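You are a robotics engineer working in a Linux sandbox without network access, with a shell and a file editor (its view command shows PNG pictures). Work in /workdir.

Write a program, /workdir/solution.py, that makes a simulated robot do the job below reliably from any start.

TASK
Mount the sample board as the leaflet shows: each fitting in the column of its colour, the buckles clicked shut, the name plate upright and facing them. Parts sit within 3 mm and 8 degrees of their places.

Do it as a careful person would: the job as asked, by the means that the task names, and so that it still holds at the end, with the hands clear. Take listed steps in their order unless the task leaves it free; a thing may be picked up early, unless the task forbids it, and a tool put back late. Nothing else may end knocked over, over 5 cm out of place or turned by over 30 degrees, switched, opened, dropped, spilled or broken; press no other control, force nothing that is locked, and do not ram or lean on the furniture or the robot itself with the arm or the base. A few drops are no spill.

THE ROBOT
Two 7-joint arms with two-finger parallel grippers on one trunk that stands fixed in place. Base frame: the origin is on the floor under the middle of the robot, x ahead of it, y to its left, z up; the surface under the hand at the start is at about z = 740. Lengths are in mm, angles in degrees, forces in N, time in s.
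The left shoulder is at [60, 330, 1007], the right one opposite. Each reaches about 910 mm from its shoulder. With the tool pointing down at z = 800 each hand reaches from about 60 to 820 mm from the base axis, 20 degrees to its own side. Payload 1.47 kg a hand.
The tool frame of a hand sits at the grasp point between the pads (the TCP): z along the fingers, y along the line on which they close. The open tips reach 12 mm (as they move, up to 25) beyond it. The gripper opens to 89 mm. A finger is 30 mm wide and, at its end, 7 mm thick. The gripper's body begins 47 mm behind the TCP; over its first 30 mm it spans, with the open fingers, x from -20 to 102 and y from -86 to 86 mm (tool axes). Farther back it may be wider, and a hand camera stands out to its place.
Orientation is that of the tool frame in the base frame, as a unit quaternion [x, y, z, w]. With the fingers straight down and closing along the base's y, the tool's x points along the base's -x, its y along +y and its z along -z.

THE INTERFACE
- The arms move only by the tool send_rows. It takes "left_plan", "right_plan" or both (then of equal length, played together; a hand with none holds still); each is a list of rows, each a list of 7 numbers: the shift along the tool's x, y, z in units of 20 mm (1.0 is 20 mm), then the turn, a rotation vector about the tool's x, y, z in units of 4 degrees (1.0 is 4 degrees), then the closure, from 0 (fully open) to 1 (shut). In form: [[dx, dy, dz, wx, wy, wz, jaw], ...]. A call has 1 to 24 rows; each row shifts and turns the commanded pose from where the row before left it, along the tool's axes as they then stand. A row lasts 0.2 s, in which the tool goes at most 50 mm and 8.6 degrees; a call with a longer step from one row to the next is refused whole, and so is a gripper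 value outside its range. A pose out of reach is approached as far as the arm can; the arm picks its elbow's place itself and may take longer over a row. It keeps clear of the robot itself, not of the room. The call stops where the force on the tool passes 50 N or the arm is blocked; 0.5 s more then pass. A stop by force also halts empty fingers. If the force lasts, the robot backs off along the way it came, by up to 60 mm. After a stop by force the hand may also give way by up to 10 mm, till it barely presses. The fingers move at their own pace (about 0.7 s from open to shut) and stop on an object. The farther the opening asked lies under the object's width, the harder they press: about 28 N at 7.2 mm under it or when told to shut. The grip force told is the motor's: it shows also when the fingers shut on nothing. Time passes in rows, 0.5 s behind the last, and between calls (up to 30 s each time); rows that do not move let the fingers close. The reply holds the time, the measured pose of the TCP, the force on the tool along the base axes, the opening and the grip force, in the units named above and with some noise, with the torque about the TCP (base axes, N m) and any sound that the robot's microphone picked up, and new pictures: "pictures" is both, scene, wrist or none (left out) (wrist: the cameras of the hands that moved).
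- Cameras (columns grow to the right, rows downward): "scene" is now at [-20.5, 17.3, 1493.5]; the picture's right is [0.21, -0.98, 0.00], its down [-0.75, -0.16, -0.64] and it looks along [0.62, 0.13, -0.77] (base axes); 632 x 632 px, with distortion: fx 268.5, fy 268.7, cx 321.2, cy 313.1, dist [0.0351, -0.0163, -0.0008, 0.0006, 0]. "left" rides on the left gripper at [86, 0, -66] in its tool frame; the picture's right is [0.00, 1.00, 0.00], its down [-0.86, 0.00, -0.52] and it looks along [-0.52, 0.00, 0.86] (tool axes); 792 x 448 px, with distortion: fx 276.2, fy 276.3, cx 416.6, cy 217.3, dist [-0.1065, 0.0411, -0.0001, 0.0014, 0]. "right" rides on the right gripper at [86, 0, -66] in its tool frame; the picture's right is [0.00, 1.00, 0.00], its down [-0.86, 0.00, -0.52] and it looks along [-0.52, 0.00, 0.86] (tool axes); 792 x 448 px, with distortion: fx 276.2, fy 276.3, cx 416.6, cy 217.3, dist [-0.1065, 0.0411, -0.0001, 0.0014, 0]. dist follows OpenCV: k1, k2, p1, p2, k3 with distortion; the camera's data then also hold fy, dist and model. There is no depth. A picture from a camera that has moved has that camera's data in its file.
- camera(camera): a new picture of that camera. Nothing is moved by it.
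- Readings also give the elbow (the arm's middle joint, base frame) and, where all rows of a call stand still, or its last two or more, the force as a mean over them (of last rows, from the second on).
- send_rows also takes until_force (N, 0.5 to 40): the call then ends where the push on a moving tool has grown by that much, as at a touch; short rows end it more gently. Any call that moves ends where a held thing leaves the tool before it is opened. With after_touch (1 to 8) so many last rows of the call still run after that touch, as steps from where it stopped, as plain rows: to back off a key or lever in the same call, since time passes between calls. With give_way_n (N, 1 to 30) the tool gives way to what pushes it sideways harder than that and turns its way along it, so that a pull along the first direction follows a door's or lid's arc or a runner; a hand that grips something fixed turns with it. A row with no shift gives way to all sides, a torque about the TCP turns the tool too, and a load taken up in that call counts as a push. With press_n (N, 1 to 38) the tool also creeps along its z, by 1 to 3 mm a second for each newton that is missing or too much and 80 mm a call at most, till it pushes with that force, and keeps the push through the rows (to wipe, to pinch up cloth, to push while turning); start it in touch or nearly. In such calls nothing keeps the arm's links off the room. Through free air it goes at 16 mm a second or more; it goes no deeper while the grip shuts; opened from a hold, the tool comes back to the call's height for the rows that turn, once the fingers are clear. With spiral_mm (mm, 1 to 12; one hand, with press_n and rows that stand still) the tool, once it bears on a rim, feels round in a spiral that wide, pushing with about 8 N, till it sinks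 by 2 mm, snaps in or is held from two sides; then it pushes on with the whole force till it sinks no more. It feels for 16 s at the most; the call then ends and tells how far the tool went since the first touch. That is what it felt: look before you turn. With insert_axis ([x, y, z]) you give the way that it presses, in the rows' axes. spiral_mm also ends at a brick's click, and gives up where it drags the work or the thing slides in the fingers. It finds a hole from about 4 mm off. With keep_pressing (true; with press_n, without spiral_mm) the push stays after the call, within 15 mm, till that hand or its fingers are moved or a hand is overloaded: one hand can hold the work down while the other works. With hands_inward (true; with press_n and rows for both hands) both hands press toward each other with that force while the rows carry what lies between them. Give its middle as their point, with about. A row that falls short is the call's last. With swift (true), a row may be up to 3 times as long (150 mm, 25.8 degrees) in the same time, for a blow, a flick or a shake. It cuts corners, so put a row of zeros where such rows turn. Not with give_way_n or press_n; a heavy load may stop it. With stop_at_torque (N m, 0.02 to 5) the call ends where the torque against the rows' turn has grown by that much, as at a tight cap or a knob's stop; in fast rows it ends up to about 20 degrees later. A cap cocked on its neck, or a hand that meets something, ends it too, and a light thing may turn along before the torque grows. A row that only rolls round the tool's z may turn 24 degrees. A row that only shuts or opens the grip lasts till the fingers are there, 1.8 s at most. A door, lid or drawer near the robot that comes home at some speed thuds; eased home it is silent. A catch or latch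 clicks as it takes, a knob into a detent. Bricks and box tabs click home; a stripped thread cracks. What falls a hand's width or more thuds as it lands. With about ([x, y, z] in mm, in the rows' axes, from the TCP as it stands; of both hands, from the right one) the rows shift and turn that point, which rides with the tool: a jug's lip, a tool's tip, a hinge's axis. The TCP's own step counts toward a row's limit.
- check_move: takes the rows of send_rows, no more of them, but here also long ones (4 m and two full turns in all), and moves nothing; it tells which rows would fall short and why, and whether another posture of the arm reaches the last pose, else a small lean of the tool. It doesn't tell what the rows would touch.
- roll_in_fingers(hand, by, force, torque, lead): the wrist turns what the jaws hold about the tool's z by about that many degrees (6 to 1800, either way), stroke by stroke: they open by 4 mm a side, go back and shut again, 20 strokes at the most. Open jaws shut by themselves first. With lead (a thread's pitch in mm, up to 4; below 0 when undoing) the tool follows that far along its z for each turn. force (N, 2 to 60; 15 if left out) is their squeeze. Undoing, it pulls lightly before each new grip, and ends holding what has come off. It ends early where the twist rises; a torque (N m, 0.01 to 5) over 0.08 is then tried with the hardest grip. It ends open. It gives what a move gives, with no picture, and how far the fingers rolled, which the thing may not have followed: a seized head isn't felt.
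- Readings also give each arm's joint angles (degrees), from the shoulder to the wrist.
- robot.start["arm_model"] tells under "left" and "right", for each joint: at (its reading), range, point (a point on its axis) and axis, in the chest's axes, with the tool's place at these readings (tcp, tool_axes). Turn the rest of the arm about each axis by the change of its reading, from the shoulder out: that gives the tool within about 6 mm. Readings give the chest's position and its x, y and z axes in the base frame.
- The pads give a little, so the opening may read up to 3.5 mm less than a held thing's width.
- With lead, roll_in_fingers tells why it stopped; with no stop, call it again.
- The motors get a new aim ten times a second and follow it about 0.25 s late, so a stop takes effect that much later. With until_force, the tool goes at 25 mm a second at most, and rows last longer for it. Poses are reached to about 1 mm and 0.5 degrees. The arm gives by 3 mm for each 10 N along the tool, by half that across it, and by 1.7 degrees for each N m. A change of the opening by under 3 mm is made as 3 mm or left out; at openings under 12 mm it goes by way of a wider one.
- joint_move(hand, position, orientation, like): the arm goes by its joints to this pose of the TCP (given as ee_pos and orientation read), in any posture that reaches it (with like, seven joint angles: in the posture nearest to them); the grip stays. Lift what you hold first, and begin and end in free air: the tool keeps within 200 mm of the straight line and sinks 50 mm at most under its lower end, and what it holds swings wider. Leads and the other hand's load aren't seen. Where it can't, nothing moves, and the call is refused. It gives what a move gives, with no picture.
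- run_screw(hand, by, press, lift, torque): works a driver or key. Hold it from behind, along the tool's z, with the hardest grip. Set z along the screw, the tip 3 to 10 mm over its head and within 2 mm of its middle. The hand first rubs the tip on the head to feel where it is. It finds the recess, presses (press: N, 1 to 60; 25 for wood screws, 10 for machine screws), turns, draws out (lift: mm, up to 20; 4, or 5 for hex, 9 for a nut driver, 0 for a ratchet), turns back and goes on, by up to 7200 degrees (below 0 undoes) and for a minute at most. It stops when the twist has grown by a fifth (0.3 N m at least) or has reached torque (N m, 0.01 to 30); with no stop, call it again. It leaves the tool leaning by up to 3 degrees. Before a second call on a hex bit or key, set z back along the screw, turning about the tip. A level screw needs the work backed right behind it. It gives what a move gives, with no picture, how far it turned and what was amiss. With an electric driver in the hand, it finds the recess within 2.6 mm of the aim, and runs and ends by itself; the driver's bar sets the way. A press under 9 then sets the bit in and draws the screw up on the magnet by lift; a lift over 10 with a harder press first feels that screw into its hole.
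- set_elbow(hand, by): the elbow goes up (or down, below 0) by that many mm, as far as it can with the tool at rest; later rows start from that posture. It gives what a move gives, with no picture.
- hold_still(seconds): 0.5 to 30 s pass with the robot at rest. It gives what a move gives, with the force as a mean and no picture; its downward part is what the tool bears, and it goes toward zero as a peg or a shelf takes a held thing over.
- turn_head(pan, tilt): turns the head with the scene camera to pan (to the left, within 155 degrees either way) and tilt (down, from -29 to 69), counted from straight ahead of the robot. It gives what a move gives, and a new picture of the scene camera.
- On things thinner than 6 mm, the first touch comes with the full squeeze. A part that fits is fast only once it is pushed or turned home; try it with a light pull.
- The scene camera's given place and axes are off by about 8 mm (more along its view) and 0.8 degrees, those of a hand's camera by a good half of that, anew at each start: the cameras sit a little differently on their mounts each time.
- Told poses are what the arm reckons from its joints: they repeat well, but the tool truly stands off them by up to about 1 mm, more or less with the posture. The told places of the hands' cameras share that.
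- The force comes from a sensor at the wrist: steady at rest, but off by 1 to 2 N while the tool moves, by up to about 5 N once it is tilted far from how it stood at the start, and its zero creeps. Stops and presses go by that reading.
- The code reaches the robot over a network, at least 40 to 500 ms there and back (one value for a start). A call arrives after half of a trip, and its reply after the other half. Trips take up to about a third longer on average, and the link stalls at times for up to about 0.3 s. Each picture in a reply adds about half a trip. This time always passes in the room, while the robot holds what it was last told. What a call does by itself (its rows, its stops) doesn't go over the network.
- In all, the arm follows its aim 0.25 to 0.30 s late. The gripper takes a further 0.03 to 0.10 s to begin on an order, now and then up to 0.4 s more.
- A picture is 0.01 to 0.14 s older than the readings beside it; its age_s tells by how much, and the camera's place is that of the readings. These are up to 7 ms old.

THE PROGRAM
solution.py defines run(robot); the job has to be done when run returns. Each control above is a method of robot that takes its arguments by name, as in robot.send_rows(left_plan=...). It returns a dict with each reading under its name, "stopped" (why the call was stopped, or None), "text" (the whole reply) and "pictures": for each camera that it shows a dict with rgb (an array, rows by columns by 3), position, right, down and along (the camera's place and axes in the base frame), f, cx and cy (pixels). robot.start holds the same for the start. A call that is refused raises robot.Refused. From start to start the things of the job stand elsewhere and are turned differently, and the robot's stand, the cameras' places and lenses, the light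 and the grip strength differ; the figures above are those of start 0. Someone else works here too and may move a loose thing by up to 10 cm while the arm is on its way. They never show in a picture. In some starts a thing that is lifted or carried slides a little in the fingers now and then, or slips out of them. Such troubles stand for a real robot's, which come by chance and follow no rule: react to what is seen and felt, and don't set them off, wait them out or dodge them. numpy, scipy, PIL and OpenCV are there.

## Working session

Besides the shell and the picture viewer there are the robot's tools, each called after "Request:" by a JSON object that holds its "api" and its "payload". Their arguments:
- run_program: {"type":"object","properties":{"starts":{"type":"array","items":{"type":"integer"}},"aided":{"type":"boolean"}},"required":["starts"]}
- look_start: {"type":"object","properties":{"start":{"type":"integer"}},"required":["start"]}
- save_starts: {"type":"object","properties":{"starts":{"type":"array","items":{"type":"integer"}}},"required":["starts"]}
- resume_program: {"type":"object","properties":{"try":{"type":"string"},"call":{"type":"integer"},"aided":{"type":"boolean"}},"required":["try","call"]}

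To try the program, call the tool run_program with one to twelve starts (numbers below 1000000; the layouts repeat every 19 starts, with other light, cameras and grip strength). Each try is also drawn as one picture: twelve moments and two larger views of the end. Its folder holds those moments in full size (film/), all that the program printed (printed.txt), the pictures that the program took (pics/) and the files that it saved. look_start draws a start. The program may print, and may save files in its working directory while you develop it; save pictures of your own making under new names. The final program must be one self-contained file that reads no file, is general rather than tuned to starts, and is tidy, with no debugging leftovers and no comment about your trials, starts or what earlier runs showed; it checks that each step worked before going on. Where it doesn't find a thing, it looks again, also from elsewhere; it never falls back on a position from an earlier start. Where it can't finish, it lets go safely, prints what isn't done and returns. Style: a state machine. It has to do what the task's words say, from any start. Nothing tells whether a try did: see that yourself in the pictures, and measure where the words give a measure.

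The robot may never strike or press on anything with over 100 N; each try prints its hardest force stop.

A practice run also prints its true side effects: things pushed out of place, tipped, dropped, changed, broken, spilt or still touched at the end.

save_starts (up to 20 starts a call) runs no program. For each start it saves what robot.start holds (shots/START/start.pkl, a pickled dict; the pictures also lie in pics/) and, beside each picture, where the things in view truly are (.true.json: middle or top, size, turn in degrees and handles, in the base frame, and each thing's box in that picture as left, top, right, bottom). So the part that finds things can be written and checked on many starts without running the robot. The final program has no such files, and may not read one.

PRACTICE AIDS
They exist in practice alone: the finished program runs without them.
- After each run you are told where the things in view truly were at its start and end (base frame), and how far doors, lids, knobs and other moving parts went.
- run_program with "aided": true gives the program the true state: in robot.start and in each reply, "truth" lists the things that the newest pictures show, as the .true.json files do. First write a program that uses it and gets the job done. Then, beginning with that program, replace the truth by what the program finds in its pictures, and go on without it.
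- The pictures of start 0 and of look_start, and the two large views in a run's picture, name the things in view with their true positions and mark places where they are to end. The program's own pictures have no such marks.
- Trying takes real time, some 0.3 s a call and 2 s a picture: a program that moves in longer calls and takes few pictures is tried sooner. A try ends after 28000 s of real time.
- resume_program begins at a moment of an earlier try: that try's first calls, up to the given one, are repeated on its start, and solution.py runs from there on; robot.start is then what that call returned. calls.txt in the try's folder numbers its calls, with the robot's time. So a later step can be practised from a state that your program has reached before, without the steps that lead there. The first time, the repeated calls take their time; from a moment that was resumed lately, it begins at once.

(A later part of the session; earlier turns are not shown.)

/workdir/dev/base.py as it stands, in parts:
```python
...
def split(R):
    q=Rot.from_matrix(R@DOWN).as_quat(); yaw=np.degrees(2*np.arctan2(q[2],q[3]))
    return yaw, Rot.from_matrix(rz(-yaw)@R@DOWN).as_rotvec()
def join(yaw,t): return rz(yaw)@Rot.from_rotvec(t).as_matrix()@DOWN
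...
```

```bash
mkdir -p /workdir/src && cd /workdir && cat > src/a_shapes.py <<'E'
"""Mounts the sample board in the leaflet's order.

Lengths are in mm and angles in degrees; poses are 4x4 matrices, in the base
frame unless named otherwise. The board's frame lies in the middle of its top,
x from the labels to the name plate. A part's frame lies in the middle of its
underside and has the board's axes once the part is mounted.
"""
import itertools

import cv2
import numpy as np
from scipy.ndimage import gaussian_filter1d, map_coordinates
from scipy.optimize import least_squares, linear_sum_assignment
from scipy.spatial.transform import Rotation

inv = np.linalg.inv
norm = np.linalg.norm


# ---------------------------------------------------------------- poses

def frame(x=0.0, y=0.0, z=0.0, yaw=0.0, pitch=0.0, roll=0.0):
    pose = np.eye(4)
    pose[:3, :3] = Rotation.from_euler('ZYX', [yaw, pitch, roll], degrees=True).as_matrix()
    pose[:3, 3] = x, y, z
    return pose


def from_twist(twist):
    """The pose of a shift and a rotation vector."""
    pose = np.eye(4)
    pose[:3, :3] = cv2.Rodrigues(np.radians(np.asarray(twist[3:], float)))[0]
    pose[:3, 3] = twist[:3]
    return pose


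def to_twist(pose):
    return np.r_[pose[:3, 3], Rotation.from_matrix(pose[:3, :3]).as_rotvec(degrees=True)]


def nudged(pose, twist):
    """The pose shifted along, and turned about, the base axes at its own origin."""
    out = pose.copy()
    out[:3, :3] = from_twist(twist)[:3, :3] @ pose[:3, :3]
    out[:3, 3] += twist[:3]
    return out


def shifted(pose, shift):
    out = pose.copy()
    out[:3, 3] += shift
    return out


def raised(pose, height):
    return shifted(pose, (0.0, 0.0, height))


def difference(pose, origin):
    """The twist that nudges origin to pose."""
    turn = Rotation.from_matrix(pose[:3, :3] @ origin[:3, :3].T)
    return np.r_[pose[:3, 3] - origin[:3, 3], turn.as_rotvec(degrees=True)]


def apply(pose, points):
    return np.asarray(points, float) @ pose[:3, :3].T + pose[:3, 3]


def heading(pose):
    return np.degrees(np.arctan2(pose[1, 0], pose[0, 0]))


def wrap(angle):
    return (angle + 180.0) % 360.0 - 180.0


# ---------------------------------------------------------------- shapes

def rectangle(x0, x1, y0, y1):
    return np.array([(x0, y0), (x1, y0), (x1, y1), (x0, y1)], float)


def circle(radius, x=0.0, y=0.0, count=20):
    angles = np.arange(count) * 2 * np.pi / count
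    return np.c_[x + radius * np.cos(angles), y + radius * np.sin(angles)]


def dee(back, straight, front, half_width):
    """A D's outline: flat at x = back, with straight sides up to x = straight."""
    angles = np.radians(np.linspace(-90, 90, 15))
    bow = np.c_[straight + (front - straight) * np.cos(angles), half_width * np.sin(angles)]
    return np.vstack([[(back, -half_width)], bow, [(back, half_width)]])


def mirrored(half):
    """A whole outline from its half on the +y side, given from +x to -x."""
    half = np.array(half, float)
    return np.vstack([half, half[::-1] * (1, -1)])


class Shape:
    """Flat faces in groups. Painting goes from the far group to the near one,
    and within a group from the walls to the caps."""

    def __init__(self):
        self.points = np.zeros((0, 3))
        self.loops, self.normals, self.centres = [], [], []
        self.groups, self.caps, self.inner = [], [], []

    def _ring(self, outline, z):
        first = len(self.points)
        self.points = np.vstack([self.points, np.c_[outline, np.broadcast_to(z, len(outline))]])
        return np.arange(first, len(self.points))

    def _face(self, loops, normal, group, cap, inner=False):
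        self.loops.append(loops)
        self.normals.append(np.array(normal) / norm(normal))
        self.centres.append(self.points[loops[0]].mean(0))
        self.groups.append(group)
        self.caps.append(cap)
        self.inner.append(inner)

    def _walls(self, low, high, group, inner):
        for i in range(len(low)):
            quad = np.array([low[i - 1], low[i], high[i], high[i - 1]])
            a, b, c, d = self.points[quad]
            self._face([quad], np.cross(c - a, d - b) * (-1 if inner else 1), group, False, inner)

    def tube(self, levels, holes=(), group=0):
        """A body through anticlockwise outlines at rising heights, with holes right through it."""
        rings = [self._ring(outline, z) for z, outline in levels]
        for low, high in zip(rings, rings[1:]):
            self._walls(low, high, group, False)
        bottom, top = [rings[0]], [rings[-1]]
        for hole in holes:
            bottom.append(self._ring(hole, levels[0][0]))
            top.append(self._ring(hole, levels[-1][0]))
            self._walls(bottom[-1], top[-1], group, True)
        self._face(bottom, (0, 0, -1), group, True)
        self._face(top, (0, 0, 1), group, True)
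        return self

    def prism(self, outline, z0, z1, holes=(), group=0):
        return self.tube([(z0, outline), (z1, outline)], holes, group)

    def opening(self, points, normal, group=0):
        """A dark opening in a wall."""
        self._face([self._ring(points[:, :2], points[:, 2])], normal, group, True, True)
        return self

    def done(self):
        self.normals, self.centres = np.array(self.normals), np.array(self.centres)
        self.groups, self.caps, self.inner = map(np.array, (self.groups, self.caps, self.inner))
        self.group_centres = np.array([self.centres[self.groups == g].mean(0) for g in self.groups])
        self.low, self.high = self.points.min(0), self.points.max(0)
        self.middle = (self.low + self.high) / 2
        return self


def plate_shape(_):
    return Shape().prism(rectangle(-5, 5, -50, 50), 0, 32).done()


def lock_shape(_):
    shape = Shape()
    for group, (radius, z0, z1) in enumerate(((8.0, 0, 21), (5.3, 21, 25), (7.3, 25, 30))):
        shape.prism(circle(radius), z0, z1, group=group)
    y, z = circle(3.0, 0, 12, 12).T
    for side in (1, -1):
        shape.opening(np.c_[side * np.sqrt(64 - y ** 2), y, z], (side, 0, 0))
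    return shape.done()


def cord_end_shape(_):
    profile = ((0, 7.5), (5, 7.9), (12, 7.3), (19, 6.0))
    return Shape().tube([(z, circle(radius)) for z, radius in profile], [circle(3.2)]).done()


def ring_depth(strap):
    return 18.5 + strap * 0.285


def ring_shape(strap):
    back, front = -ring_depth(strap) / 2, ring_depth(strap) / 2
    hole = dee(back + 4.5, back + 9.5, front - 4.5, strap / 2)
    return Shape().prism(dee(back, back + 9.5, front, strap / 2 + 4.5), 0, 8, [hole]).done()


def slider_shape(strap):
    half = strap / 2
    slots = [rectangle(-8, -2, -half, half), rectangle(2, 8, -half, half)]
    return Shape().prism(rectangle(-12, 12, -half - 4, half + 4), 0, 8, slots).done()


def housing_shape(strap):
    half, wide = strap / 2, strap / 2 + 5
    outline = mirrored([(23, wide - 1), (12, wide - 1), (12, wide), (7, wide), (2, wide - 7),
                        (-8, wide - 7), (-13.5, wide), (-23, wide)])
    shape = Shape().prism(outline, 0, 12, [rectangle(12, 18, -half, half)])
    y, z = rectangle(2 - wide, wide - 2, 2, 10).T
    return shape.opening(np.c_[np.full(4, -23.0), y, z], (-1, 0, 0)).done()


def plug_shape(strap):
    half, wide = strap / 2, strap / 2 + 5
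    outline = mirrored([(-2, wide), (-9.3, wide), (-9.3, wide - 1), (-26, wide - 1)])
    shape = Shape().prism(outline, 0, 12, [rectangle(-21, -9.3, -half, half)])
    shape.prism(rectangle(-17, -13.3, -half, half), 3, 9)
    prong = np.array([(-2, -7.3), (26, -7.3), (26, -6), (19, -3.3), (-2, -3.3)]) + (0, wide)
    middle = mirrored([(24, 0.7), (20, 2), (-2, 2)])
    for outline in (prong, prong[::-1] * (1, -1), middle):
        shape.prism(outline, 2.5, 9.5, group=1)
    return shape.done()


# ---------------------------------------------------------------- the board and its parts

TABLE_Z = 740.0
BOARD_THICKNESS = 16.0
BOARD_HALF = np.array([131.0, 149.0])
FIELD_HALF = np.array([126.5, 144.1])
COLUMNS = {'white': (38.0, -95.0), 'purple': (32.0, 0.0), 'orange': (25.0, 95.0)}  # strap, y
SHAPES = {'name plate': plate_shape, 'barrel lock': lock_shape, 'cord end': cord_end_shape,
          'strap ring': ring_shape, 'strap slider': slider_shape,
          'buckle housing': housing_shape, 'buckle prong': plug_shape}  # in the leaflet's order
HOLDER_HEIGHT = {'name plate': 8.3, 'barrel lock': 7.0, 'cord end': 13.0, 'strap ring': 6.0,
                 'strap slider': 8.0, 'buckle housing': 8.0, 'buckle prong': 0.0}
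BOSS_X = 39.4


def place_on_board(kind, colour):
    """Where a part belongs, in the board's frame."""
    if kind == 'name plate':
        return frame(120.5)
    strap, y = COLUMNS[colour]
    x, aside = {'barrel lock': (92.5, 22), 'cord end': (92.5, -22),
                'strap ring': (BOSS_X - 5.45 + ring_depth(strap) / 2, 0), 'strap slider': (6.5, 0),
                'buckle housing': (-44.5, 0), 'buckle prong': (-65.5, 0)}[kind]
    return frame(x, y + aside)


def label_outline(colour):
    y = COLUMNS[colour][1]
    return rectangle(-124.1, -110.0, y - 37.6, y + 37.6)


def holder_outlines():
    """Outline, holes and height of each holder on the board."""
    holders = [(rectangle(110.5, 130.5, -55, 55), [rectangle(114.8, 126.2, -50.8, 50.8)], 8.3)]
    for strap, y in COLUMNS.values():
        half = strap / 2 - 1.05
        for x in (-29.5, 1.5, 11.5):
            holders.append((rectangle(x - 2.15, x + 2.15, y - half, y + half), [], 8.0))
        front = BOSS_X + ring_depth(strap) - 10.9
        holders.append((dee(BOSS_X, BOSS_X + 3.9, front, half) + (0, y), [], 6.0))
        holders.append((circle(12, 92.5, y + 22), [circle(8.6, 92.5, y + 22)], 7.0))
        holders.append((circle(2.6, 92.5, y - 22, 8), [], 12.5))
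    return holders


def holders_shape():
    shape = Shape()
    for outline, holes, height in holder_outlines():
        shape.prism(outline, 0, height, holes)
    return shape.done()


HOLDERS = holders_shape()


# ---------------------------------------------------------------- the gripper

JAW_SPAN = 88.8


def tip_depth(opening):
    """How far the finger tips reach beyond the TCP."""
    return np.interp(opening, [0, 8, 22, 36, 49, 62, 76, 89],
                     [24.3, 25.1, 25.3, 24.6, 22.9, 20.7, 17.2, 12.4])


def finger_boxes(opening):
    """The fingers as boxes (x0, x1, y0, y1, z0, z1) in the tool frame."""
    tip, pad = tip_depth(opening), opening / 2
    knuckle = np.interp(opening, [8, 27, 53, 89], [57, 65, 75, 87])
    one = [(pad, pad + 7, tip - 10, tip), (pad, pad + 13, tip - 36, tip - 10),
           (pad, pad + 24, tip - 48, tip - 36), (pad, (pad + 24 + knuckle) / 2, tip - 56, tip - 48),
           (pad, knuckle, -100, tip - 56)]
    return [(-15, 15, min(s * y0, s * y1), max(s * y0, s * y1), z0, z1)
            for y0, y1, z0, z1 in one for s in (1, -1)]


BODY_BOXES = [(-24, 32, -54, 54, -75, -47), (-40, 40, -54, 54, -330, -62),
              (30, 113, -16, 16, -110, -60), (-58, -30, -30, 30, -125, -78)]
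E
cat > src/b_vision.py <<'E'


# ---------------------------------------------------------------- pictures

MAT_COLOUR = np.array([73.0, 90.0, 73.0])
FEATURES = {'orange': (1, 0, -1), 'purple': (0.3, -1, 0.7), 'white': (0.4, 0, 0.4),
            'yellow': (0.5, 0.5, -1)}


class View:
    """One picture with its camera. mount corrects the camera's told pose."""

    def __init__(self, picture, mount=np.eye(4), tool=None, opening=JAW_SPAN):
        self.rgb = np.asarray(picture['rgb'])[..., :3].astype(np.float32)
        self.size = np.array(self.rgb.shape[1::-1])
        self.focal = np.array([picture['f'], picture.get('fy', picture['f'])])
        self.centre = np.array([picture['cx'], picture['cy']])
        self.dist = np.array(picture.get('dist', np.zeros(5)), float)
        u, _, v = np.linalg.svd(np.column_stack([picture[k] for k in ('right', 'down', 'along')]))
        self.told = np.eye(4)
        self.told[:3, :3], self.told[:3, 3] = u @ v, picture['position']
        self.pose = self.told @ mount
        self.tool, self.opening = tool, opening
        self._classes = None

    def project(self, points):
        local = (np.asarray(points, float) - self.pose[:3, 3]) @ self.pose[:3, :3]
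        depth = np.maximum(local[..., 2], 1.0)
        x, y = local[..., 0] / depth, local[..., 1] / depth
        k1, k2, p1, p2, k3 = self.dist
        r = np.minimum(x * x + y * y, 4.0)
        gain = 1 + r * (k1 + r * (k2 + r * k3))
        bent = np.stack([x * gain + 2 * p1 * x * y + p2 * (r + 2 * x * x),
                         y * gain + p1 * (r + 2 * y * y) + 2 * p2 * x * y], -1)
        return np.clip(bent * self.focal + self.centre, -9999, 9999)

    def at_height(self, pixels, z):
        """Where the pixels' rays meet the level z."""
        matrix = np.diag([*self.focal, 1.0])
        matrix[:2, 2] = self.centre
        flat = cv2.undistortPointsIter(np.array(pixels, float).reshape(-1, 1, 2), matrix,
                                       self.dist, None, None, (3, 40, 1e-6))[:, 0]
        rays = np.c_[flat, np.ones(len(flat))] @ self.pose[:3, :3].T
        reach = (z - self.pose[2, 3]) / np.minimum(rays[:, 2], -0.02)
        return self.pose[:3, 3] + rays * reach[:, None]

    def lookup(self, image, points, outside=0):
        """The values of a picture-sized image at these points."""
        pixels = np.rint(self.project(points)).astype(int)
        inside = np.all((pixels >= 0) & (pixels < self.size), -1)
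        pixels[~inside] = 0
        values = image[pixels[..., 1], pixels[..., 0]]
        values[~inside] = outside
        return values

    def cover(self, bodies, grow=0):
        """The mask of some convex bodies, each given by its points."""
        mask = np.zeros(self.rgb.shape[:2], np.uint8)
        for points in bodies:
            hull = cv2.convexHull(np.rint(self.project(points) * 8).astype(np.int32))
            cv2.fillConvexPoly(mask, hull, 1, shift=3)
        return grown(mask, grow)

    def hand_mask(self, grow):
        if self.tool is None:
            return self.cover([])
        boxes = [box[:4] + (max(box[4], -75), box[5])
                 for box in finger_boxes(self.opening) + BODY_BOXES[:1]]
        return self.cover([apply(self.tool, list(itertools.product(b[:2], b[2:4], b[4:])))
                           for b in boxes], grow)

    @property
    def classes(self):
        """Masks by colour, balanced on the green mat where enough of it shows."""
        if self._classes is None:
            smooth = cv2.GaussianBlur(self.rgb, (0, 0), 0.8) + 1
            r, g, b = cv2.split(smooth)
            green = (g > 1.08 * r) & (g > 1.05 * b) & (g > 45)
            if green.mean() > 0.02:
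                r, g, b = cv2.split((smooth * MAT_COLOUR / np.median(smooth[green], 0)).astype('f'))
            low, high = np.minimum(np.minimum(r, g), b), np.maximum(np.maximum(r, g), b)
            warm = (r > 1.6 * b) & (r - b > 35)
            self._classes = {
                'mat': (g > 1.1 * r) & (g > 1.1 * b) & (g > 25) & (g < 170),
                'field': (b > 1.02 * r) & (b > 0.98 * g) & (high < 1.35 * low) & (g > 45) & (g < 175),
                'orange': warm & (g < 0.7 * r),
                'yellow': warm & (g >= 0.74 * r) & (g < 1.02 * r),
                'purple': (b > 1.35 * g) & (r > 1.1 * g) & (b - g > 22),
                'white': (low > 115) & (high < 1.16 * low)}
        return self._classes


def grown(mask, pixels):
    disc = cv2.getStructuringElement(cv2.MORPH_ELLIPSE, (2 * pixels + 1,) * 2)
    return cv2.dilate(mask.astype(np.uint8), disc) > 0


def paint(view, shape, pose, box, fine=3):
    """Draws a shape into a box (left, top, right, bottom) of the view. The channels tell how
    much of each pixel is top, wall and inside, and which way the wall faces."""
    eye = (view.pose[:3, 3] - pose[:3, 3]) @ pose[:3, :3]
    sight = eye - shape.centres
    front = np.flatnonzero(np.einsum('ij,ij->i', sight, shape.normals) > 0)
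    nearness = np.where(shape.caps, -np.einsum('ij,ij->i', sight, shape.normals),
                        -norm(sight, axis=1))
    order = np.lexsort((nearness[front], shape.caps[front],
                        -norm(eye - shape.group_centres[front], axis=1)))
    normals = shape.normals @ pose[:3, :3].T
    across = np.cross(pose[:3, :3] @ eye, (0, 0, 1))
    up = np.clip(normals[:, 2], 0, 1)
    outer = ~shape.inner
    colours = np.c_[up * outer, (1 - up) * outer, shape.inner,
                    0.5 + 0.5 * outer * (normals @ across) / (norm(across) + 1e-9)] * 254
    pixels = view.project(apply(pose, shape.points)) - box[:2]
    pixels = np.rint(((pixels + 0.5) * fine - 0.5) * 16).astype(np.int32)
    width, height = box[2] - box[0], box[3] - box[1]
    canvas = np.zeros((height * fine, width * fine, 4), np.uint8)
    canvas[..., 3] = 127
    colours = colours.tolist()
    for i in front[order]:
        cv2.fillPoly(canvas, [pixels[loop] for loop in shape.loops[i]], colours[i], shift=4)
    canvas = cv2.resize(canvas, (width, height), interpolation=cv2.INTER_AREA)
    return (canvas.astype(np.float32) - np.float32([0, 0, 0, 127])) / 254


def box_around(view, points, margin):
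    pixels = view.project(points)
    low = np.clip(np.floor(pixels.min(0)) - margin, 0, view.size - 2)
    high = np.clip(np.ceil(pixels.max(0)) + margin + 1, low + 2, view.size)
    return np.r_[low, high].astype(int)


def crop(image, box):
    return image[box[1]:box[3], box[0]:box[2]]


def shaded(layers):
    """A likely look of painted layers: a bright top, dimmer walls and a dark inside."""
    return layers[..., :3] @ np.float32([1.0, 0.55, 0.2])


def feature(view, colour, box):
    return crop(view.rgb, box) @ np.float32(FEATURES[colour])


def fit_shape(view, shape, pose, freedoms, backdrop=(), rounds=5):
    """Moves a shape along the twists in freedoms till its shaded drawing matches the picture.
    backdrop: (shape, pose) of things behind it. Returns the pose and the share of the picture's
    contrast that the shape explains."""
    box = box_around(view, apply(pose, shape.points), 8)
    image = crop(view.rgb, box).reshape(-1, 3)
    behind = [paint(view, *thing, box, 2)[..., :3] for thing in backdrop]
    behind = np.dstack(behind + [crop(view.hand_mask(0), box).astype(np.float32)])
    rows, columns = np.indices(behind.shape[:2], np.float32) / max(behind.shape)
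    behind = np.dstack([behind, np.ones_like(rows), rows, columns])

    def basis(at, blur):
        layers = paint(view, shape, at, box)
        solid = layers[..., :3].sum(2)
        ground = np.dstack([behind, cv2.GaussianBlur(solid, (0, 0), 3)]) * (1 - solid[..., None])
        stack = cv2.GaussianBlur(np.dstack([layers, ground]), (0, 0), blur)
        return stack.reshape(len(image), -1), solid

    def solve(design, target, weight):
        weighted = design * weight[:, None]
        gram = (weighted.T @ design).astype(float)
        return np.linalg.solve(gram + 1e-2 * np.eye(len(gram)), weighted.T @ target)

    def pixel_step(twist):
        points = shape.points[::3]
        moved = view.project(apply(nudged(pose, twist * 0.01), points))
        return 0.007 / norm(moved - view.project(apply(pose, points)), axis=1).max()

    steps = [twist * pixel_step(twist) for twist in np.array(freedoms, float)]
    score = 0.0
    for turn in range(rounds + 1):
        blur = 1.3 if turn < 2 else 0.9
        design, solid = basis(pose, blur)
        near = grown(solid > 0.5, 5).ravel().astype(np.float32)
        if solid.sum() < 12:
            return pose, 0.0
        miss = norm(image - design @ solve(design, image, near), axis=1)
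        scale = max(2.5 * np.median(miss[near > 0]), 25.0)
        weight = near / (1 + (miss / scale) ** 2).astype(np.float32)
        colours = solve(design, image, weight)
        rest = image - design @ colours
        if turn == rounds:
            without = image - behind.reshape(len(image), -1) @ solve(
                behind.reshape(len(image), -1), image, weight)
            score = 1 - (weight @ (rest ** 2).sum(1)) / (weight @ (without ** 2).sum(1) + 1e-6)
            break
        slopes = np.stack([(basis(nudged(pose, s), blur)[0] - basis(nudged(pose, -s), blur)[0])
                           @ colours / 2 for s in steps], -1)
        for k in range(len(steps)):
            slopes[..., k] -= design @ solve(design, slopes[..., k], weight)
        gram = np.einsum('p,pck,pcl->kl', weight, slopes, slopes, optimize=True)
        pull = np.einsum('p,pck,pc->k', weight, slopes, rest, optimize=True)
        amounts = np.linalg.solve(gram + np.eye(len(steps)) * (1e-3 * np.trace(gram) + 1), pull)
        pose = nudged(pose, np.clip(amounts, -3, 3) @ np.array(steps))
    return pose, score


ON_A_LEVEL = [(1, 0, 0, 0, 0, 0), (0, 1, 0, 0, 0, 0), (0, 0, 0, 0, 0, 1)]
E
cat > dev/t_fit.py <<'E'
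import sys,time,pickle; sys.path.insert(0,'dev')
exec(open('src/a_shapes.py').read()+open('src/b_vision.py').read())
np.set_printoptions(precision=2,suppress=True,linewidth=200)
b,dc,q=pickle.load(open('dev/board0.pkl','rb'))
MOUNT={'left':from_twist(dc[0]),'right':from_twist(dc[1])}
def toolpose(r,h):
    T=np.eye(4); T[:3,:3]=Rotation.from_quat(r[h+'_orientation']).as_matrix(); T[:3,3]=r[h+'_ee_pos']; return T
def views(run):
    for tag,h,p,r,truth in pickle.load(open(f'runs/{run}/log.pkl','rb')):
        yield tag,View(p,MOUNT[h],toolpose(r,h),r[h+'_width']),truth
def shape_of(name):
    if name=='name plate': return plate_shape(0)
    c,k=name.split(' ',1); return SHAPES[k](COLUMNS[c][0])
if __name__=='__main__':
    tiles=[]
    for tag,v,truth in views('004_start0'):
        if tag=='leaf': continue
        th=[t for t in (truth['things'] if isinstance(truth,dict) else truth) if t['name']==tag]
        if not th: print(tag,'no truth'); continue
        t=th[0]; S=shape_of(tag); yaw=t['yaw']+90
        P0=frame(*t['centre'][:2],740,yaw); t0=time.time()
        P,sc=fit_shape(v,S,P0,ON_A_LEVEL); dt=time.time()-t0
        print(tag,P[:2,3],round(heading(P),1),difference(P,P0)[[0,1,5]],round(sc,3),round(dt,2))
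        c=v.project(apply(P,S.middle)).astype(int); box=np.r_[c-50,c+50]
        if (box[:2]<0).any() or (box[2:]>v.size).any(): continue
        im=crop(v.rgb,box); sh=shaded(paint(v,S,P,box))
        big=cv2.resize(im,None,fx=3,fy=3,interpolation=cv2.INTER_CUBIC); s=shaded(paint(v,S,P,box,9)); 
        v2=View.__new__(View); v2.__dict__.update(v.__dict__); v2.focal=v.focal*3; v2.centre=(v.centre+.5)*3-.5
        s=shaded(paint(v2,S,P,box*3,1)); e=np.abs(cv2.Laplacian(s,cv2.CV_32F))>0.2
        e&=cv2.Laplacian(s,cv2.CV_32F)<0
        big[e]=big[e]*0.4+np.array([0,255,255])*0.6
        tiles.append(np.clip(big,0,255).astype(np.uint8))
    tiles=tiles[:25]
    while len(tiles)%5: tiles.append(tiles[0]*0)
    cv2.imwrite('v/a.png',np.vstack([np.hstack(tiles[i:i+5]) for i in range(0,len(tiles),5)])[...,::-1])
E
python dev/t_fit.py
```

```text
white plug no truth
white plug no truth
white plug no truth
white buckle housing [527.5  351.17] 8.9 [-0.5   0.17 -0.09] 0.99 0.18
white buckle housing [527.93 351.11] 8.8 [-0.07  0.11 -0.19] 0.984 0.1
white buckle housing [527.69 351.88] 8.7 [-0.31  0.88 -0.29] 0.977 0.1
orange buckle housing [476.5  431.02] -17.1 [-0.5   0.02 -0.14] 0.973 0.15
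orange buckle housing [476.73 431.31] -17.2 [-0.27  0.31 -0.25] 0.962 0.1
orange strap slider [425.   332.29] -109.4 [-1.    0.29 -0.45] 0.951 0.08
orange strap slider [425.4  332.11] -109.8 [-0.6   0.11 -0.83] 0.933 0.06
white strap ring [462.39 550.71] -58.3 [-0.61 -0.29  0.68] 0.976 0.1
white strap ring [462.65 551.02] -58.5 [-0.35  0.02  0.51] 0.959 0.07
white strap ring [462.53 551.61] -58.8 [-0.47  0.61  0.22] 0.955 0.06
purple strap ring [594.12 542.39] 122.3 [-0.88  0.39  0.27] 0.962 0.07
purple strap ring [594.68 542.56] 122.3 [-0.32  0.56  0.29] 0.941 0.05
orange strap ring [667.28 524.33] -29.0 [-0.72  0.33  0.05] 0.955 0.07
orange strap ring [667.66 524.13] -29.3 [-0.34  0.13 -0.26] 0.933 0.05
white cord end [595.   271.73] 90.6 [-1.    0.73  1.56] 0.983 0.03
white cord end [595.45 272.19] 90.0 [-0.55  1.19  1.01] 0.951 0.04
white cord end [595.18 271.76] 85.4 [-0.82  0.76 -3.63] 0.954 0.03
purple plug no truth
purple plug no truth
purple plug no truth
orange plug no truth
orange plug no truth
orange plug no truth
white strap slider [ 595.86 -218.02] -62.3 [-1.14 -1.02 -0.3 ] 0.981 0.11
white strap slider [ 595.92 -217.62] -61.9 [-1.08 -0.62  0.15] 0.93 0.07
purple buckle housing [ 578.34 -135.4 ] -16.2 [-0.66 -0.4  -0.19] 0.977 0.12
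purple buckle housing [ 578.92 -135.23] -16.0 [-0.08 -0.23  0.02] 0.954 0.09
orange barrel lock [ 547.93 -181.59] -29.7 [-1.07 -0.59 -3.75] 0.893 0.04
orange barrel lock [ 548.42 -181.11] -21.8 [-0.58 -0.11  4.2 ] 0.924 0.05
orange barrel lock [ 548.64 -181.63] -31.0 [-1.36  0.37 -5.  ] 0.48 0.05
orange cord end [ 532.6  -317.67] 87.4 [-1.4  -0.67  7.38] 0.961 0.03
orange cord end [ 532.91 -318.35] 85.1 [-1.09 -1.35  5.07] 0.948 0.03
orange cord end [ 532.23 -318.44] 70.1 [-1.77 -1.44 -9.91] 0.939 0.03
```

View /workdir/v/a.png

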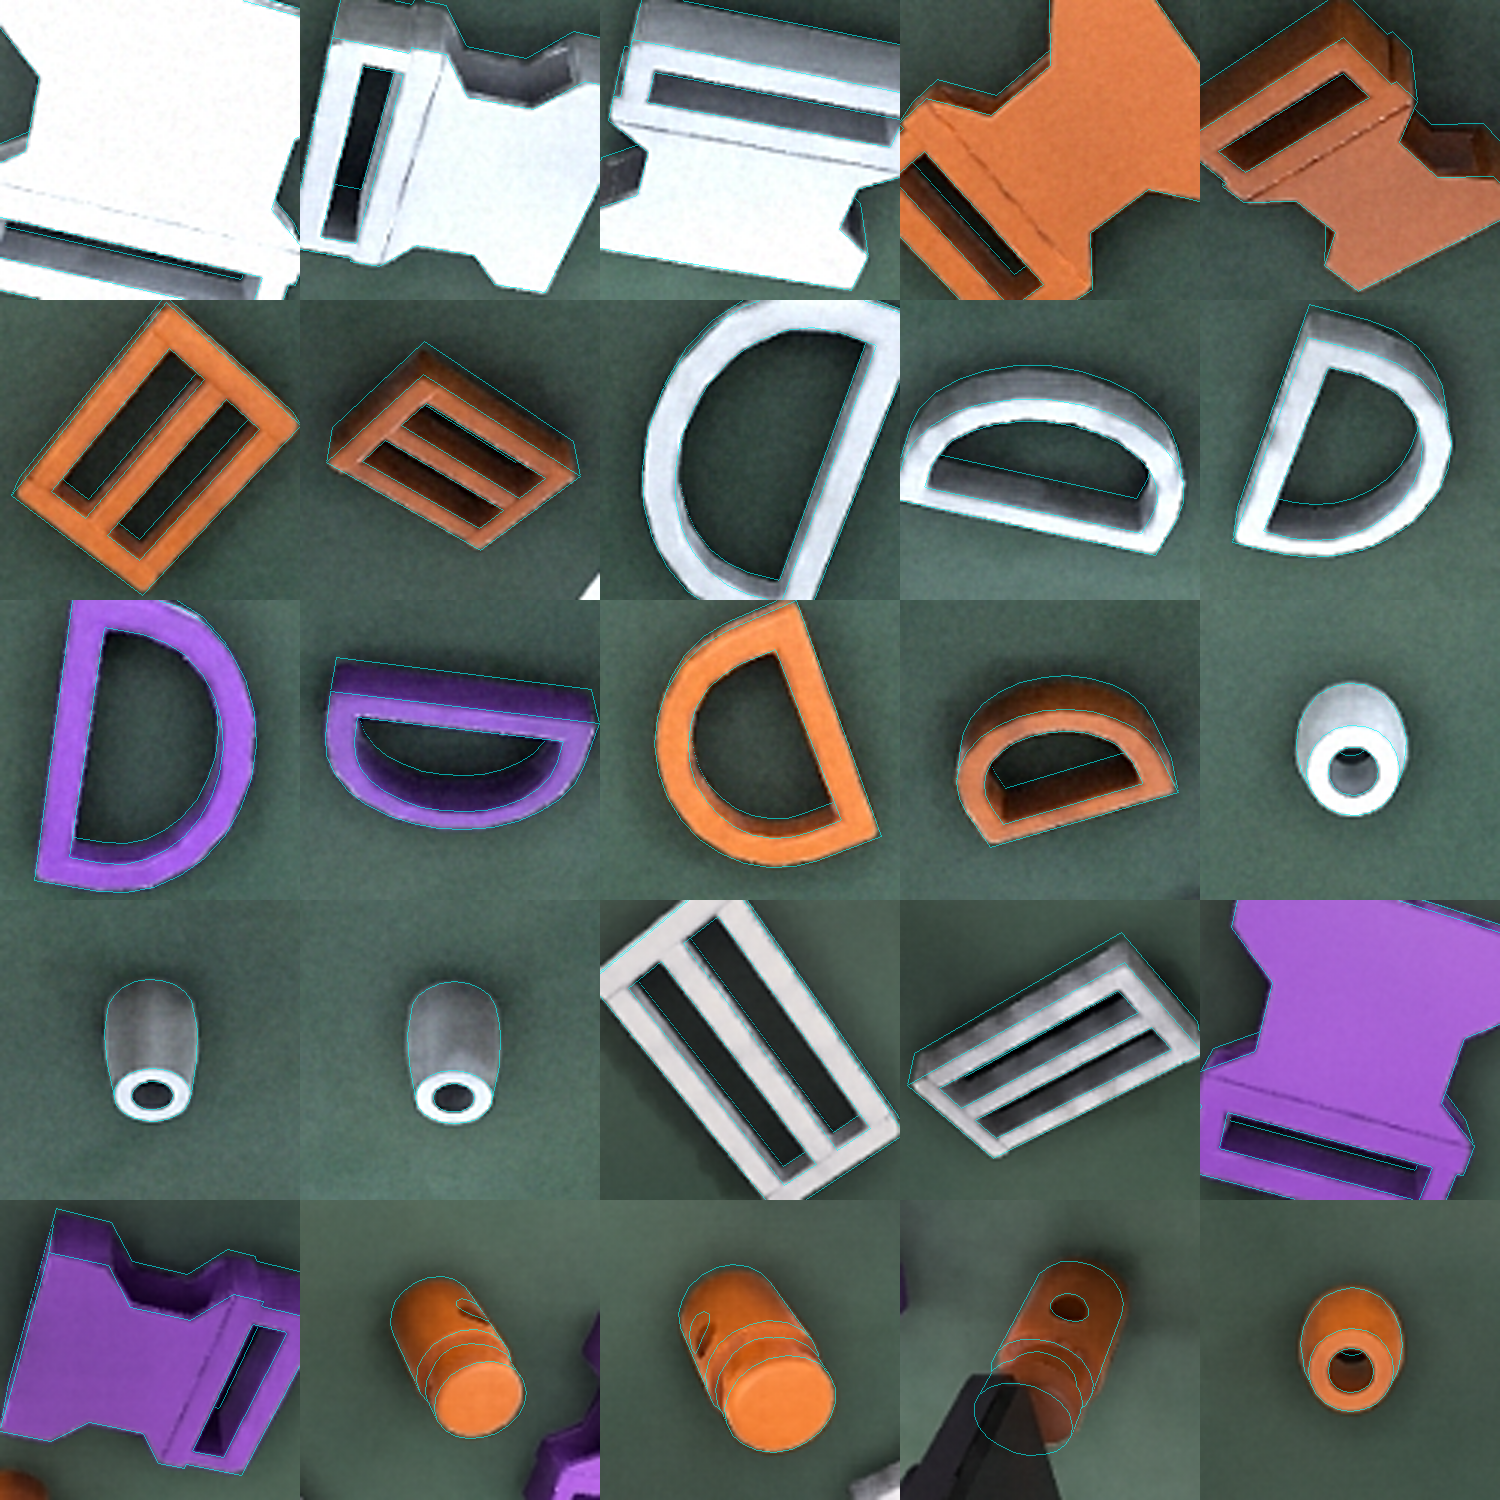

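```bash
cd /workdir && cat > src/c_find.py <<'E'


# ---------------------------------------------------------------- finding the board

def board_drawing(yaw, scale):
    """The board from above in rough colours, rows along x and columns along y, and its mask."""
    half = int(norm(BOARD_HALF) * scale) + 8
    canvas = np.zeros((2 * half + 1, 2 * half + 1, 3), np.float32) + np.float32(MAT_COLOUR)
    (x, y), (fx, fy) = BOARD_HALF, FIELD_HALF
    paints = {'white': (215, 215, 215), 'purple': (150, 85, 180), 'orange': (205, 115, 60)}
    layers = [(rectangle(-x, x, -y, y), (170, 125, 85)), (rectangle(-fx, fx, -fy, fy), (100, 103, 112))]
    layers += [(label_outline(colour), paints[colour]) for colour in COLUMNS]
    layers += [(outline, (180, 178, 170)) for outline, _, _ in holder_outlines()]
    for outline, colour in layers:
        pixels = outline @ frame(yaw=yaw)[:2, :2].T * scale + half
        cv2.fillPoly(canvas, [np.rint(pixels[:, ::-1] * 8).astype(np.int32)], colour, shift=3)
    edge = int(np.max(np.abs(frame(yaw=yaw)[:2, :2]) @ BOARD_HALF) * scale) + 5
    return canvas[half - edge:half + edge + 1, half - edge:half + edge + 1]


def contrasts(rgb):
    """Colour differences and brightness, without their slow changes."""
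    r, g, b = cv2.split(np.log(rgb + 20))
    image = cv2.GaussianBlur(np.dstack([2 * (r - g), 2 * (b - g), 0.5 * g]), (0, 0), 1.0)
    return image - cv2.GaussianBlur(image, (0, 0), 8)


def spot_board(view, z, centre, reach, yaws, scale=0.4):
    """The board's rough pose within reach of centre, and how well it matches."""
    steps = np.arange(-reach - 210, reach + 210, 1 / scale)
    x, y = np.meshgrid(steps + centre[0], steps + centre[1], indexing='ij')
    pixels = view.project(np.dstack([x, y, np.full_like(x, z)])).astype(np.float32)
    plan = cv2.remap(cv2.GaussianBlur(view.rgb, (0, 0), 0.8), pixels, None, cv2.INTER_LINEAR)
    seen = cv2.remap((~view.hand_mask(12)).astype(np.uint8), pixels, None, cv2.INTER_NEAREST) > 0
    plan[~seen] = MAT_COLOUR
    plan = contrasts(plan) * ~grown(~seen, 2)[..., None]
    plan += np.random.default_rng(0).normal(0, 0.01, plan.shape).astype(np.float32)
    best = (None, 0.0)
    for yaw in yaws:
        drawing = contrasts(board_drawing(yaw, scale))
        _, score, _, corner = cv2.minMaxLoc(cv2.matchTemplate(plan, drawing, cv2.TM_CCORR_NORMED))
        if score > best[1]:
            row, column = corner[1] + len(drawing) // 2, corner[0] + len(drawing) // 2
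            best = (frame(x[row, column], y[row, column], z, yaw), score)
    return best


def edge_samples(outline, z, outward, channel, spacing):
    """Rows of point, normal from bright to dark, and the channel that shows the edge."""
    rows = []
    for a, b in zip(outline, np.roll(outline, -1, 0)):
        length = norm(b - a)
        count = max(1, int(length / spacing))
        normal = outward * np.array([b[1] - a[1], a[0] - b[0]]) / length
        rows += [(*(a + (b - a) * (i + 0.5) / count), z, *normal, 0, channel) for i in range(count)]
    return rows


def board_edges():
    rows = edge_samples(rectangle(*np.outer(FIELD_HALF, (-1, 1)).ravel()), 0, -1, 1, 6)
    for colour in COLUMNS:
        rows += edge_samples(label_outline(colour), 0, 1, 2, 5)
    for outline, holes, height in holder_outlines():
        if height < 10:
            rows += edge_samples(outline, height, 1, 0, 4)
            for hole in holes:
                rows += edge_samples(hole, height, -1, 0, 4)
    rows = np.array(rows)
    return rows[:, :3], rows[:, 3:6], rows[:, 6].astype(int)


BOARD_EDGES = board_edges()


def find_edges(view, channels, points, normals, kinds, reach):
    """The nearest strong edge across each sample: its pixel, its normal and whether there is one."""
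    pixels = view.project(points)
    along = view.project(points + np.cross((0, 0, 0.1), normals)) - pixels
    across = along[:, ::-1] * (1, -1) / (norm(along, axis=1)[:, None] + 1e-9)
    across *= np.sign(((view.project(points + 0.1 * normals) - pixels) * across).sum(1))[:, None]
    offsets = np.arange(-reach - 1.5, reach + 1.51, 0.25)
    line = pixels[:, None] + across[:, None] * offsets[:, None]
    layer = np.broadcast_to(kinds[:, None], line.shape[:2])
    profile = map_coordinates(channels, [layer, line[..., 1], line[..., 0]], order=1, mode='nearest')
    fall = -4 * gaussian_filter1d(profile, 2, axis=1, order=1, mode='nearest')
    peak = np.argmax(fall[:, 6:-6], 1) + 6
    a, b, c = (fall[np.arange(len(peak)), peak + k] for k in (-1, 0, 1))
    offset = offsets[peak] + 0.25 * np.clip(0.5 * (a - c) / (a - 2 * b + c - 1e-9), -1, 1)
    return pixels + across * offset[:, None], across, (b > 5) & (b >= a) & (b >= c)


def fit_board(view, board, hidden, reaches, doubt):
    """The board's pose as this view has it, and the share of its visible edges that agree.
    doubt: how far (mm, degrees) the camera may stand off its pose."""
    points, normals, kinds = BOARD_EDGES
    free = ~hidden
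    free[:4], free[-4:], free[:, :25], free[:, -25:] = False, False, False, False
    shown = view.lookup(free, apply(board, points), False)
    if shown.sum() < 40:
        return board, 0.0
    points, normals = apply(board, points[shown]), normals[shown] @ board[:3, :3].T
    kinds = kinds[shown]
    rgb = view.rgb
    channels = np.stack([rgb.mean(2), rgb[..., 0] - rgb[..., 2], rgb.max(2)])
    start, twist = view.pose, np.zeros(6)
    prior = 1 / np.repeat(doubt, 3) ** 2

    def misses(trial):
        view.pose = start @ from_twist(trial)
        return ((view.project(points) - found) * across).sum(1)

    for reach in reaches:
        view.pose = start @ from_twist(twist)
        found, across, good = find_edges(view, channels, points, normals, kinds[:], reach)
        slopes = np.stack([(misses(twist + step) - misses(twist)) * 1e3
                           for step in np.eye(6) * 1e-3], 1)
        scale = max(0.3, reach / 6)
        for _ in range(4):
            miss = misses(twist)
            weight = good * 0.1 / (scale ** 2 + miss ** 2)
            twist = twist - np.linalg.solve(slopes.T @ (slopes * weight[:, None]) + np.diag(prior),
                                            slopes.T @ (weight * miss) + prior * twist)
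    share = np.mean(good & (np.abs(misses(twist)) < 0.6))
    corrected, view.pose = view.pose, start
    return start @ inv(corrected) @ board, share


def solve_mount(sightings, board):
    """The camera's mount and the board's pose from several (told camera pose, board in the
    camera's frame). The board is level and keeps its height."""
    def unpack(x):
        return from_twist(x[:6]), nudged(board, np.array([x[6], x[7], 0, 0, 0, x[8]]))

    def misses(x):
        mount, at = unpack(x)
        noise = np.repeat((0.4, 0.08), 3)
        rows = [to_twist(inv(told @ mount) @ at @ inv(seen)) / noise for told, seen in sightings]
        return np.concatenate(rows + [x[:6] / np.repeat((10.0, 1.0), 3)])

    result = least_squares(misses, np.zeros(9), loss='soft_l1')
    return (*unpack(result.x), np.sqrt(np.mean(result.fun ** 2)))


# ---------------------------------------------------------------- finding the parts

class Blob:
    """A patch of one colour in a view."""

    def __init__(self, view, colour, labels, index, stats):
        left, top, width, height, self.area = stats
        self.view, self.colour = view, colour
        self.box = np.r_[np.maximum((left - 13, top - 13), 0),
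                         np.minimum((left + width + 13, top + height + 13), view.size)]
        self.mask = crop(labels, self.box) == index
        self.centre = np.array([left + (width - 1) / 2, top + (height - 1) / 2])
        self.span = np.hypot(width, height)
        self.rim = grown(self.mask, 6) & ~grown(self.mask, 3)
        self._image = None

    @property
    def image(self):
        """The patch's colour feature with everything else around it levelled out."""
        if self._image is None:
            image = feature(self.view, self.colour, self.box)
            level = np.median(image[self.rim])
            self._image = np.where(grown(self.mask, 3), image, level).astype(np.float32)
        return self._image

    def match(self, shape, pose, slack=5):
        """How well the shape matches, and its pose after the best shift of up to slack pixels."""
        box = self.box + (slack, slack, -slack, -slack)
        drawing = cv2.GaussianBlur(shaded(paint(self.view, shape, pose, box, 2)), (0, 0), 1.0)
        if drawing.std() < 1e-3:
            return 0.0, pose
        _, score, _, corner = cv2.minMaxLoc(
            cv2.matchTemplate(self.image, drawing, cv2.TM_CCOEFF_NORMED))
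        middle = apply(pose, shape.middle)
        moved = self.view.at_height(self.view.project(middle) + corner - slack, middle[2])[0]
        return score, shifted(pose, moved - middle)


def find_blobs(view, ignore):
    """Whole patches in the parts' colours that lie on the mat or the board."""
    classes, blobs = view.classes, []
    hand = view.hand_mask(4)
    ground = classes['mat'] | classes['field'] | ignore
    for colour in FEATURES:
        mask = cv2.morphologyEx((classes[colour] & ~ignore).astype(np.uint8), cv2.MORPH_CLOSE,
                                np.ones((3, 3), np.uint8))
        count, labels, stats, _ = cv2.connectedComponentsWithStats(mask)
        for index in range(1, count):
            left, top, width, height, area = stats[index]
            if area < 30 or max(width, height) > 330 or min(left, top) < 2 \
                    or np.any(np.array([left + width, top + height]) > view.size - 2):
                continue
            blob = Blob(view, colour, labels, index, stats[index])
            if not crop(hand, blob.box)[blob.mask].any() \
                    and crop(ground, blob.box)[blob.rim].mean() > 0.55:
                blobs.append(blob)
    return blobs


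def identify(blob, options, level):
    """The best (score, pose) for each of the options (shape, rest, yaws) that could be the blob."""
    view, results = blob.view, []
    for shape, rest, yaws in options:
        middle = apply(rest, shape.middle)
        spot = view.at_height(blob.centre, level + middle[2])[0]
        trials = []
        for yaw in yaws:
            pose = frame(spot[0], spot[1], level, yaw) @ shifted(rest, (-middle[0], -middle[1], 0))
            span = norm(np.ptp(view.project(apply(pose, shape.points)), axis=0))
            if 0.6 * span - 3 < blob.span < 1.25 * span + 3:
                trials.append(blob.match(shape, pose))
        results.append(max(trials, key=lambda trial: trial[0], default=(0.0, None)))
    return results
E
cat > dev/t_id.py <<'E'
import sys,time,pickle,json
exec(open('src/a_shapes.py').read()+open('src/b_vision.py').read()+open('src/c_find.py').read())
np.set_printoptions(precision=2,suppress=True,linewidth=200)
def toolpose(r,h):
    T=np.eye(4); T[:3,:3]=Rotation.from_quat(r[h+'_orientation']).as_matrix(); T[:3,3]=r[h+'_ee_pos']; return T
YAWS={'name plate':range(0,180,10),'barrel lock':range(0,180,30),'cord end':[0],'strap slider':range(0,180,12)}
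for s in map(int,sys.argv[1:]):
    st=pickle.load(open(f'shots/{s}/start.pkl','rb'))
    T={}
    for h in ('scene','left','right'):
        for t in json.load(open(f'shots/{s}/pics/000_{h}.true.json'))['things']: T[t['name']]=t
    for h in ('scene','left','right'):
        v=View(st['pictures'][h],tool=None if h=='scene' else toolpose(st,h)); t0=time.time()
        B,sc=spot_board(v,756,(520,0),300,range(-30,31,5)); t1=time.time()
        msg=f'{s} {h} spot {B[:2,3]} {heading(B):.0f} {sc:.2f} {t1-t0:.1f}s'
        if h=='scene': print(msg); continue
        B2,share=fit_board(v,B,v.hand_mask(15),(8,6,4,3,2,1.5),(15,1.0))
        print(msg,'fit',B2[:3,3],round(heading(B2),2),round(share,2),round(time.time()-t1,2))
        v.pose=frame(*B2[:2,3],756,heading(B2))@inv(B2)@v.pose; B2=frame(*B2[:2,3],756,heading(B2))
        ign=v.cover([apply(B2,np.vstack([np.c_[rectangle(-131,131,-149,149),np.full(4,z)] for z in (-16,9)]))],2)
        out=[]; t1=time.time()
        for b in find_blobs(v,ign):
            kinds=['name plate'] if b.colour=='yellow' else list(SHAPES)[1:]
            opts=[(SHAPES[k](COLUMNS.get(b.colour,(0,))[0]),np.eye(4),YAWS.get(k,range(0,360,12))) for k in kinds]
            r=identify(b,opts,740); o=np.argsort([-a[0] for a in r]); sc,P=r[o[0]]
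            if P is None: continue
            name=kinds[o[0]] if b.colour=='yellow' else b.colour+' '+kinds[o[0]]
            P,fs=fit_shape(v,opts[o[0]][0],P,ON_A_LEVEL,rounds=3); sc2=b.match(opts[o[0]][0],P)[0]
            d=norm(P[:2,3]-T[name]['centre'][:2]) if name in T else -1
            out.append(f"{'!!' if d>15 else '?' if d<0 else ''}{name[0]}.{name.split()[-1][:4]} {sc:.2f}/{sc2:.2f}/{fs:.2f}({r[o[1]][0] if len(o)>1 else 0:.2f})"+(f'@{P[:2,3].round()}' if d>15 else ''))
        print('   ',len(out),f'{time.time()-t1:.1f}s',' '.join(out))
E
python dev/t_id.py 0 2 8 16
```

```text
0 scene spot [585.  65.] 0 0.74 0.3s
0 left spot [590.   72.5] 0 0.81 0.2s fit [590.93  71.04 753.44] -0.16 0.93 0.05
    19 1.6s o.slid 0.97/0.98/0.93(0.83) o.hous 0.98/1.00/0.97(0.87) o.lock 0.99/0.98/0.95(0.93) o.end 0.98/0.98/0.93(0.85) ?o.pron 0.97/0.99/0.90(0.92) o.ring 0.97/0.98/0.92(0.90) p.lock 0.99/0.99/0.96(0.93) ?p.pron 0.96/0.99/0.93(0.86) p.end 0.99/0.99/0.92(0.87) p.hous 0.97/0.98/0.97(0.87) p.ring 0.96/0.98/0.92(0.88) p.slid 0.99/0.98/0.91(0.85) w.ring 0.84/0.85/0.95(0.61) ?w.pron 0.85/0.88/0.95(0.60) w.hous 0.92/0.93/0.98(0.72) w.slid 0.74/0.76/0.93(0.66) w.end 0.91/0.91/0.96(0.83) w.lock 0.91/0.90/0.94(0.89) n.plat 0.96/0.98/0.93(0.00)
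0 right spot [582.5  70. ] 0 0.75 0.2s fit [587.37  72.87 746.27] 0.55 0.9 0.05
    16 1.3s o.slid 0.97/0.98/0.93(0.89) o.hous 0.98/0.99/0.97(0.90) o.lock 0.99/0.99/0.97(0.95) o.end 0.98/0.99/0.94(0.91) o.ring 0.96/0.97/0.92(0.92) ?p.pron 0.96/0.99/0.95(0.80) p.lock 0.99/0.99/0.96(0.95) p.end 0.99/0.99/0.93(0.92) p.hous 0.98/0.99/0.97(0.85) p.ring 0.97/0.98/0.93(0.88) p.slid 0.98/0.99/0.91(0.88) ?w.pron 0.80/0.82/0.96(0.63) w.hous 0.90/0.91/0.98(0.76) w.slid 0.80/0.80/0.96(0.64) w.end 0.90/0.91/0.96(0.80) n.plat 0.96/0.99/0.96(0.00)
2 scene spot [590.  65.] 0 0.73 0.3s
2 left spot [597.5  70. ] 0 0.77 0.2s fit [595.56  72.29 758.6 ] 0.78 0.93 0.06
    18 1.6s o.end 0.98/0.98/0.93(0.85) o.ring 0.96/0.98/0.91(0.88) ?o.pron 0.98/0.98/0.91(0.90) o.hous 0.98/0.98/0.96(0.88) o.lock 0.98/0.98/0.94(0.93) o.slid 0.98/0.99/0.93(0.87) p.lock 0.98/0.98/0.94(0.93) ?p.pron 0.97/0.99/0.91(0.89) p.ring 0.96/0.98/0.94(0.83) p.end 0.99/0.99/0.90(0.87) p.slid 0.98/0.98/0.87(0.87) w.hous 0.91/0.95/0.98(0.71) ?w.pron 0.82/0.86/0.95(0.58) w.end 0.81/0.81/0.95(0.71) w.slid 0.79/0.80/0.89(0.63) w.lock 0.92/0.91/0.95(0.90) w.ring 0.81/0.80/0.91(0.63) n.plat 0.92/0.96/0.93(0.00)
2 right spot [582.5  65. ] 0 0.81 0.2s fit [584.16  66.69 752.83] -0.41 0.89 0.05
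    15 1.3s o.end 0.98/0.98/0.98(0.94) ?o.pron 0.98/0.99/0.96(0.90) o.ring 0.97/0.98/0.97(0.88) o.lock 0.99/0.99/0.97(0.94) o.slid 0.98/0.98/0.95(0.92) p.lock 0.99/0.99/0.97(0.95) ?p.pron 0.96/0.98/0.97(0.81) p.end 0.98/0.99/0.98(0.93) p.hous 0.98/0.99/0.98(0.89) p.slid 0.98/0.99/0.94(0.88) ?w.pron 0.83/0.88/0.97(0.66) w.slid 0.92/0.93/0.98(0.68) w.lock 0.97/0.97/0.98(0.94) w.ring 0.82/0.81/0.97(0.70) n.plat 0.94/0.97/0.97(0.00)
8 scene spot [432.5  75. ] 0 0.78 0.3s
8 left spot [432.5  62.5] 0 0.78 0.2s fit [431.05  67.04 764.49] -0.61 0.73 0.06
    15 1.5s o.hous 0.99/0.99/0.99(0.74) o.end 0.98/0.98/0.98(0.92) ?o.pron 0.96/0.98/0.95(0.89) o.ring 0.96/0.98/0.97(0.85) o.slid 0.97/0.97/0.98(0.85) o.lock 0.97/0.97/0.84(0.91) p.slid 0.91/0.97/0.98(0.68) ?p.pron 0.96/0.97/0.93(0.85) p.hous 0.98/0.99/0.98(0.89) p.ring 0.95/0.96/0.96(0.83) w.hous 0.97/0.97/0.99(0.72) ?w.pron 0.97/0.98/0.98(0.67) w.end 0.94/0.94/0.98(0.85) w.ring 0.96/0.97/0.98(0.72) n.plat 0.90/0.99/0.98(0.00)
8 right spot [437.5  72.5] 0 0.45 0.2s fit [431.78  70.37 761.67] 0.16 0.78 0.05
    6 0.6s ?o.pron 0.93/0.98/0.97(0.81) o.ring 0.95/0.96/0.97(0.86) o.lock 0.98/0.98/0.83(0.90) p.hous 0.98/0.99/0.99(0.73) w.ring 0.91/0.91/0.98(0.68) n.plat 0.96/0.99/0.98(0.00)
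16 scene spot [447.5  12.5] 0 0.79 0.2s
16 left spot [435.   17.5] 0 0.79 0.2s fit [433.73  18.83 763.97] -0.29 0.88 0.06
    13 1.3s o.hous 0.96/0.98/0.98(0.79) o.slid 0.96/0.97/0.98(0.81) o.end 0.97/0.97/0.96(0.81) o.lock 0.96/0.96/0.95(0.90) ?o.pron 0.97/0.98/0.96(0.90) p.slid 0.93/0.96/0.97(0.76) p.hous 0.99/0.99/0.98(0.86) p.ring 0.96/0.97/0.96(0.87) p.end 0.98/0.99/0.96(0.90) w.hous 0.95/0.97/0.99(0.70) ?w.pron 0.91/0.96/0.98(0.58) w.end 0.87/0.87/0.97(0.67) w.ring 0.94/0.96/0.99(0.72)
16 right spot [432.5  15. ] 0 0.83 0.3s fit [432.43  17.31 754.9 ] 0.29 0.84 0.06
    15 1.3s o.end 0.96/0.97/0.94(0.93) !!o.end 0.96/0.95/0.90(0.93)@[ 544. -265.] ?o.pron 0.93/0.93/0.93(0.90) ?p.pron 0.96/0.99/0.96(0.74) p.slid 0.95/0.97/0.93(0.80) p.hous 0.99/0.99/0.97(0.79) p.ring 0.98/0.97/0.92(0.91) p.end 0.99/0.99/0.91(0.93) ?w.pron 0.62/0.76/0.75(0.50) w.slid 0.83/0.86/0.97(0.56) w.lock 0.93/0.93/0.96(0.90) w.ring 0.81/0.81/0.94(0.59) n.plat 0.92/0.93/0.94(0.00) !!n.plat 0.24/0.26/0.02(0.00)@[ 613. -328.] !!n.plat 0.44/0.45/0.08(0.00)@[814. 451.]
```

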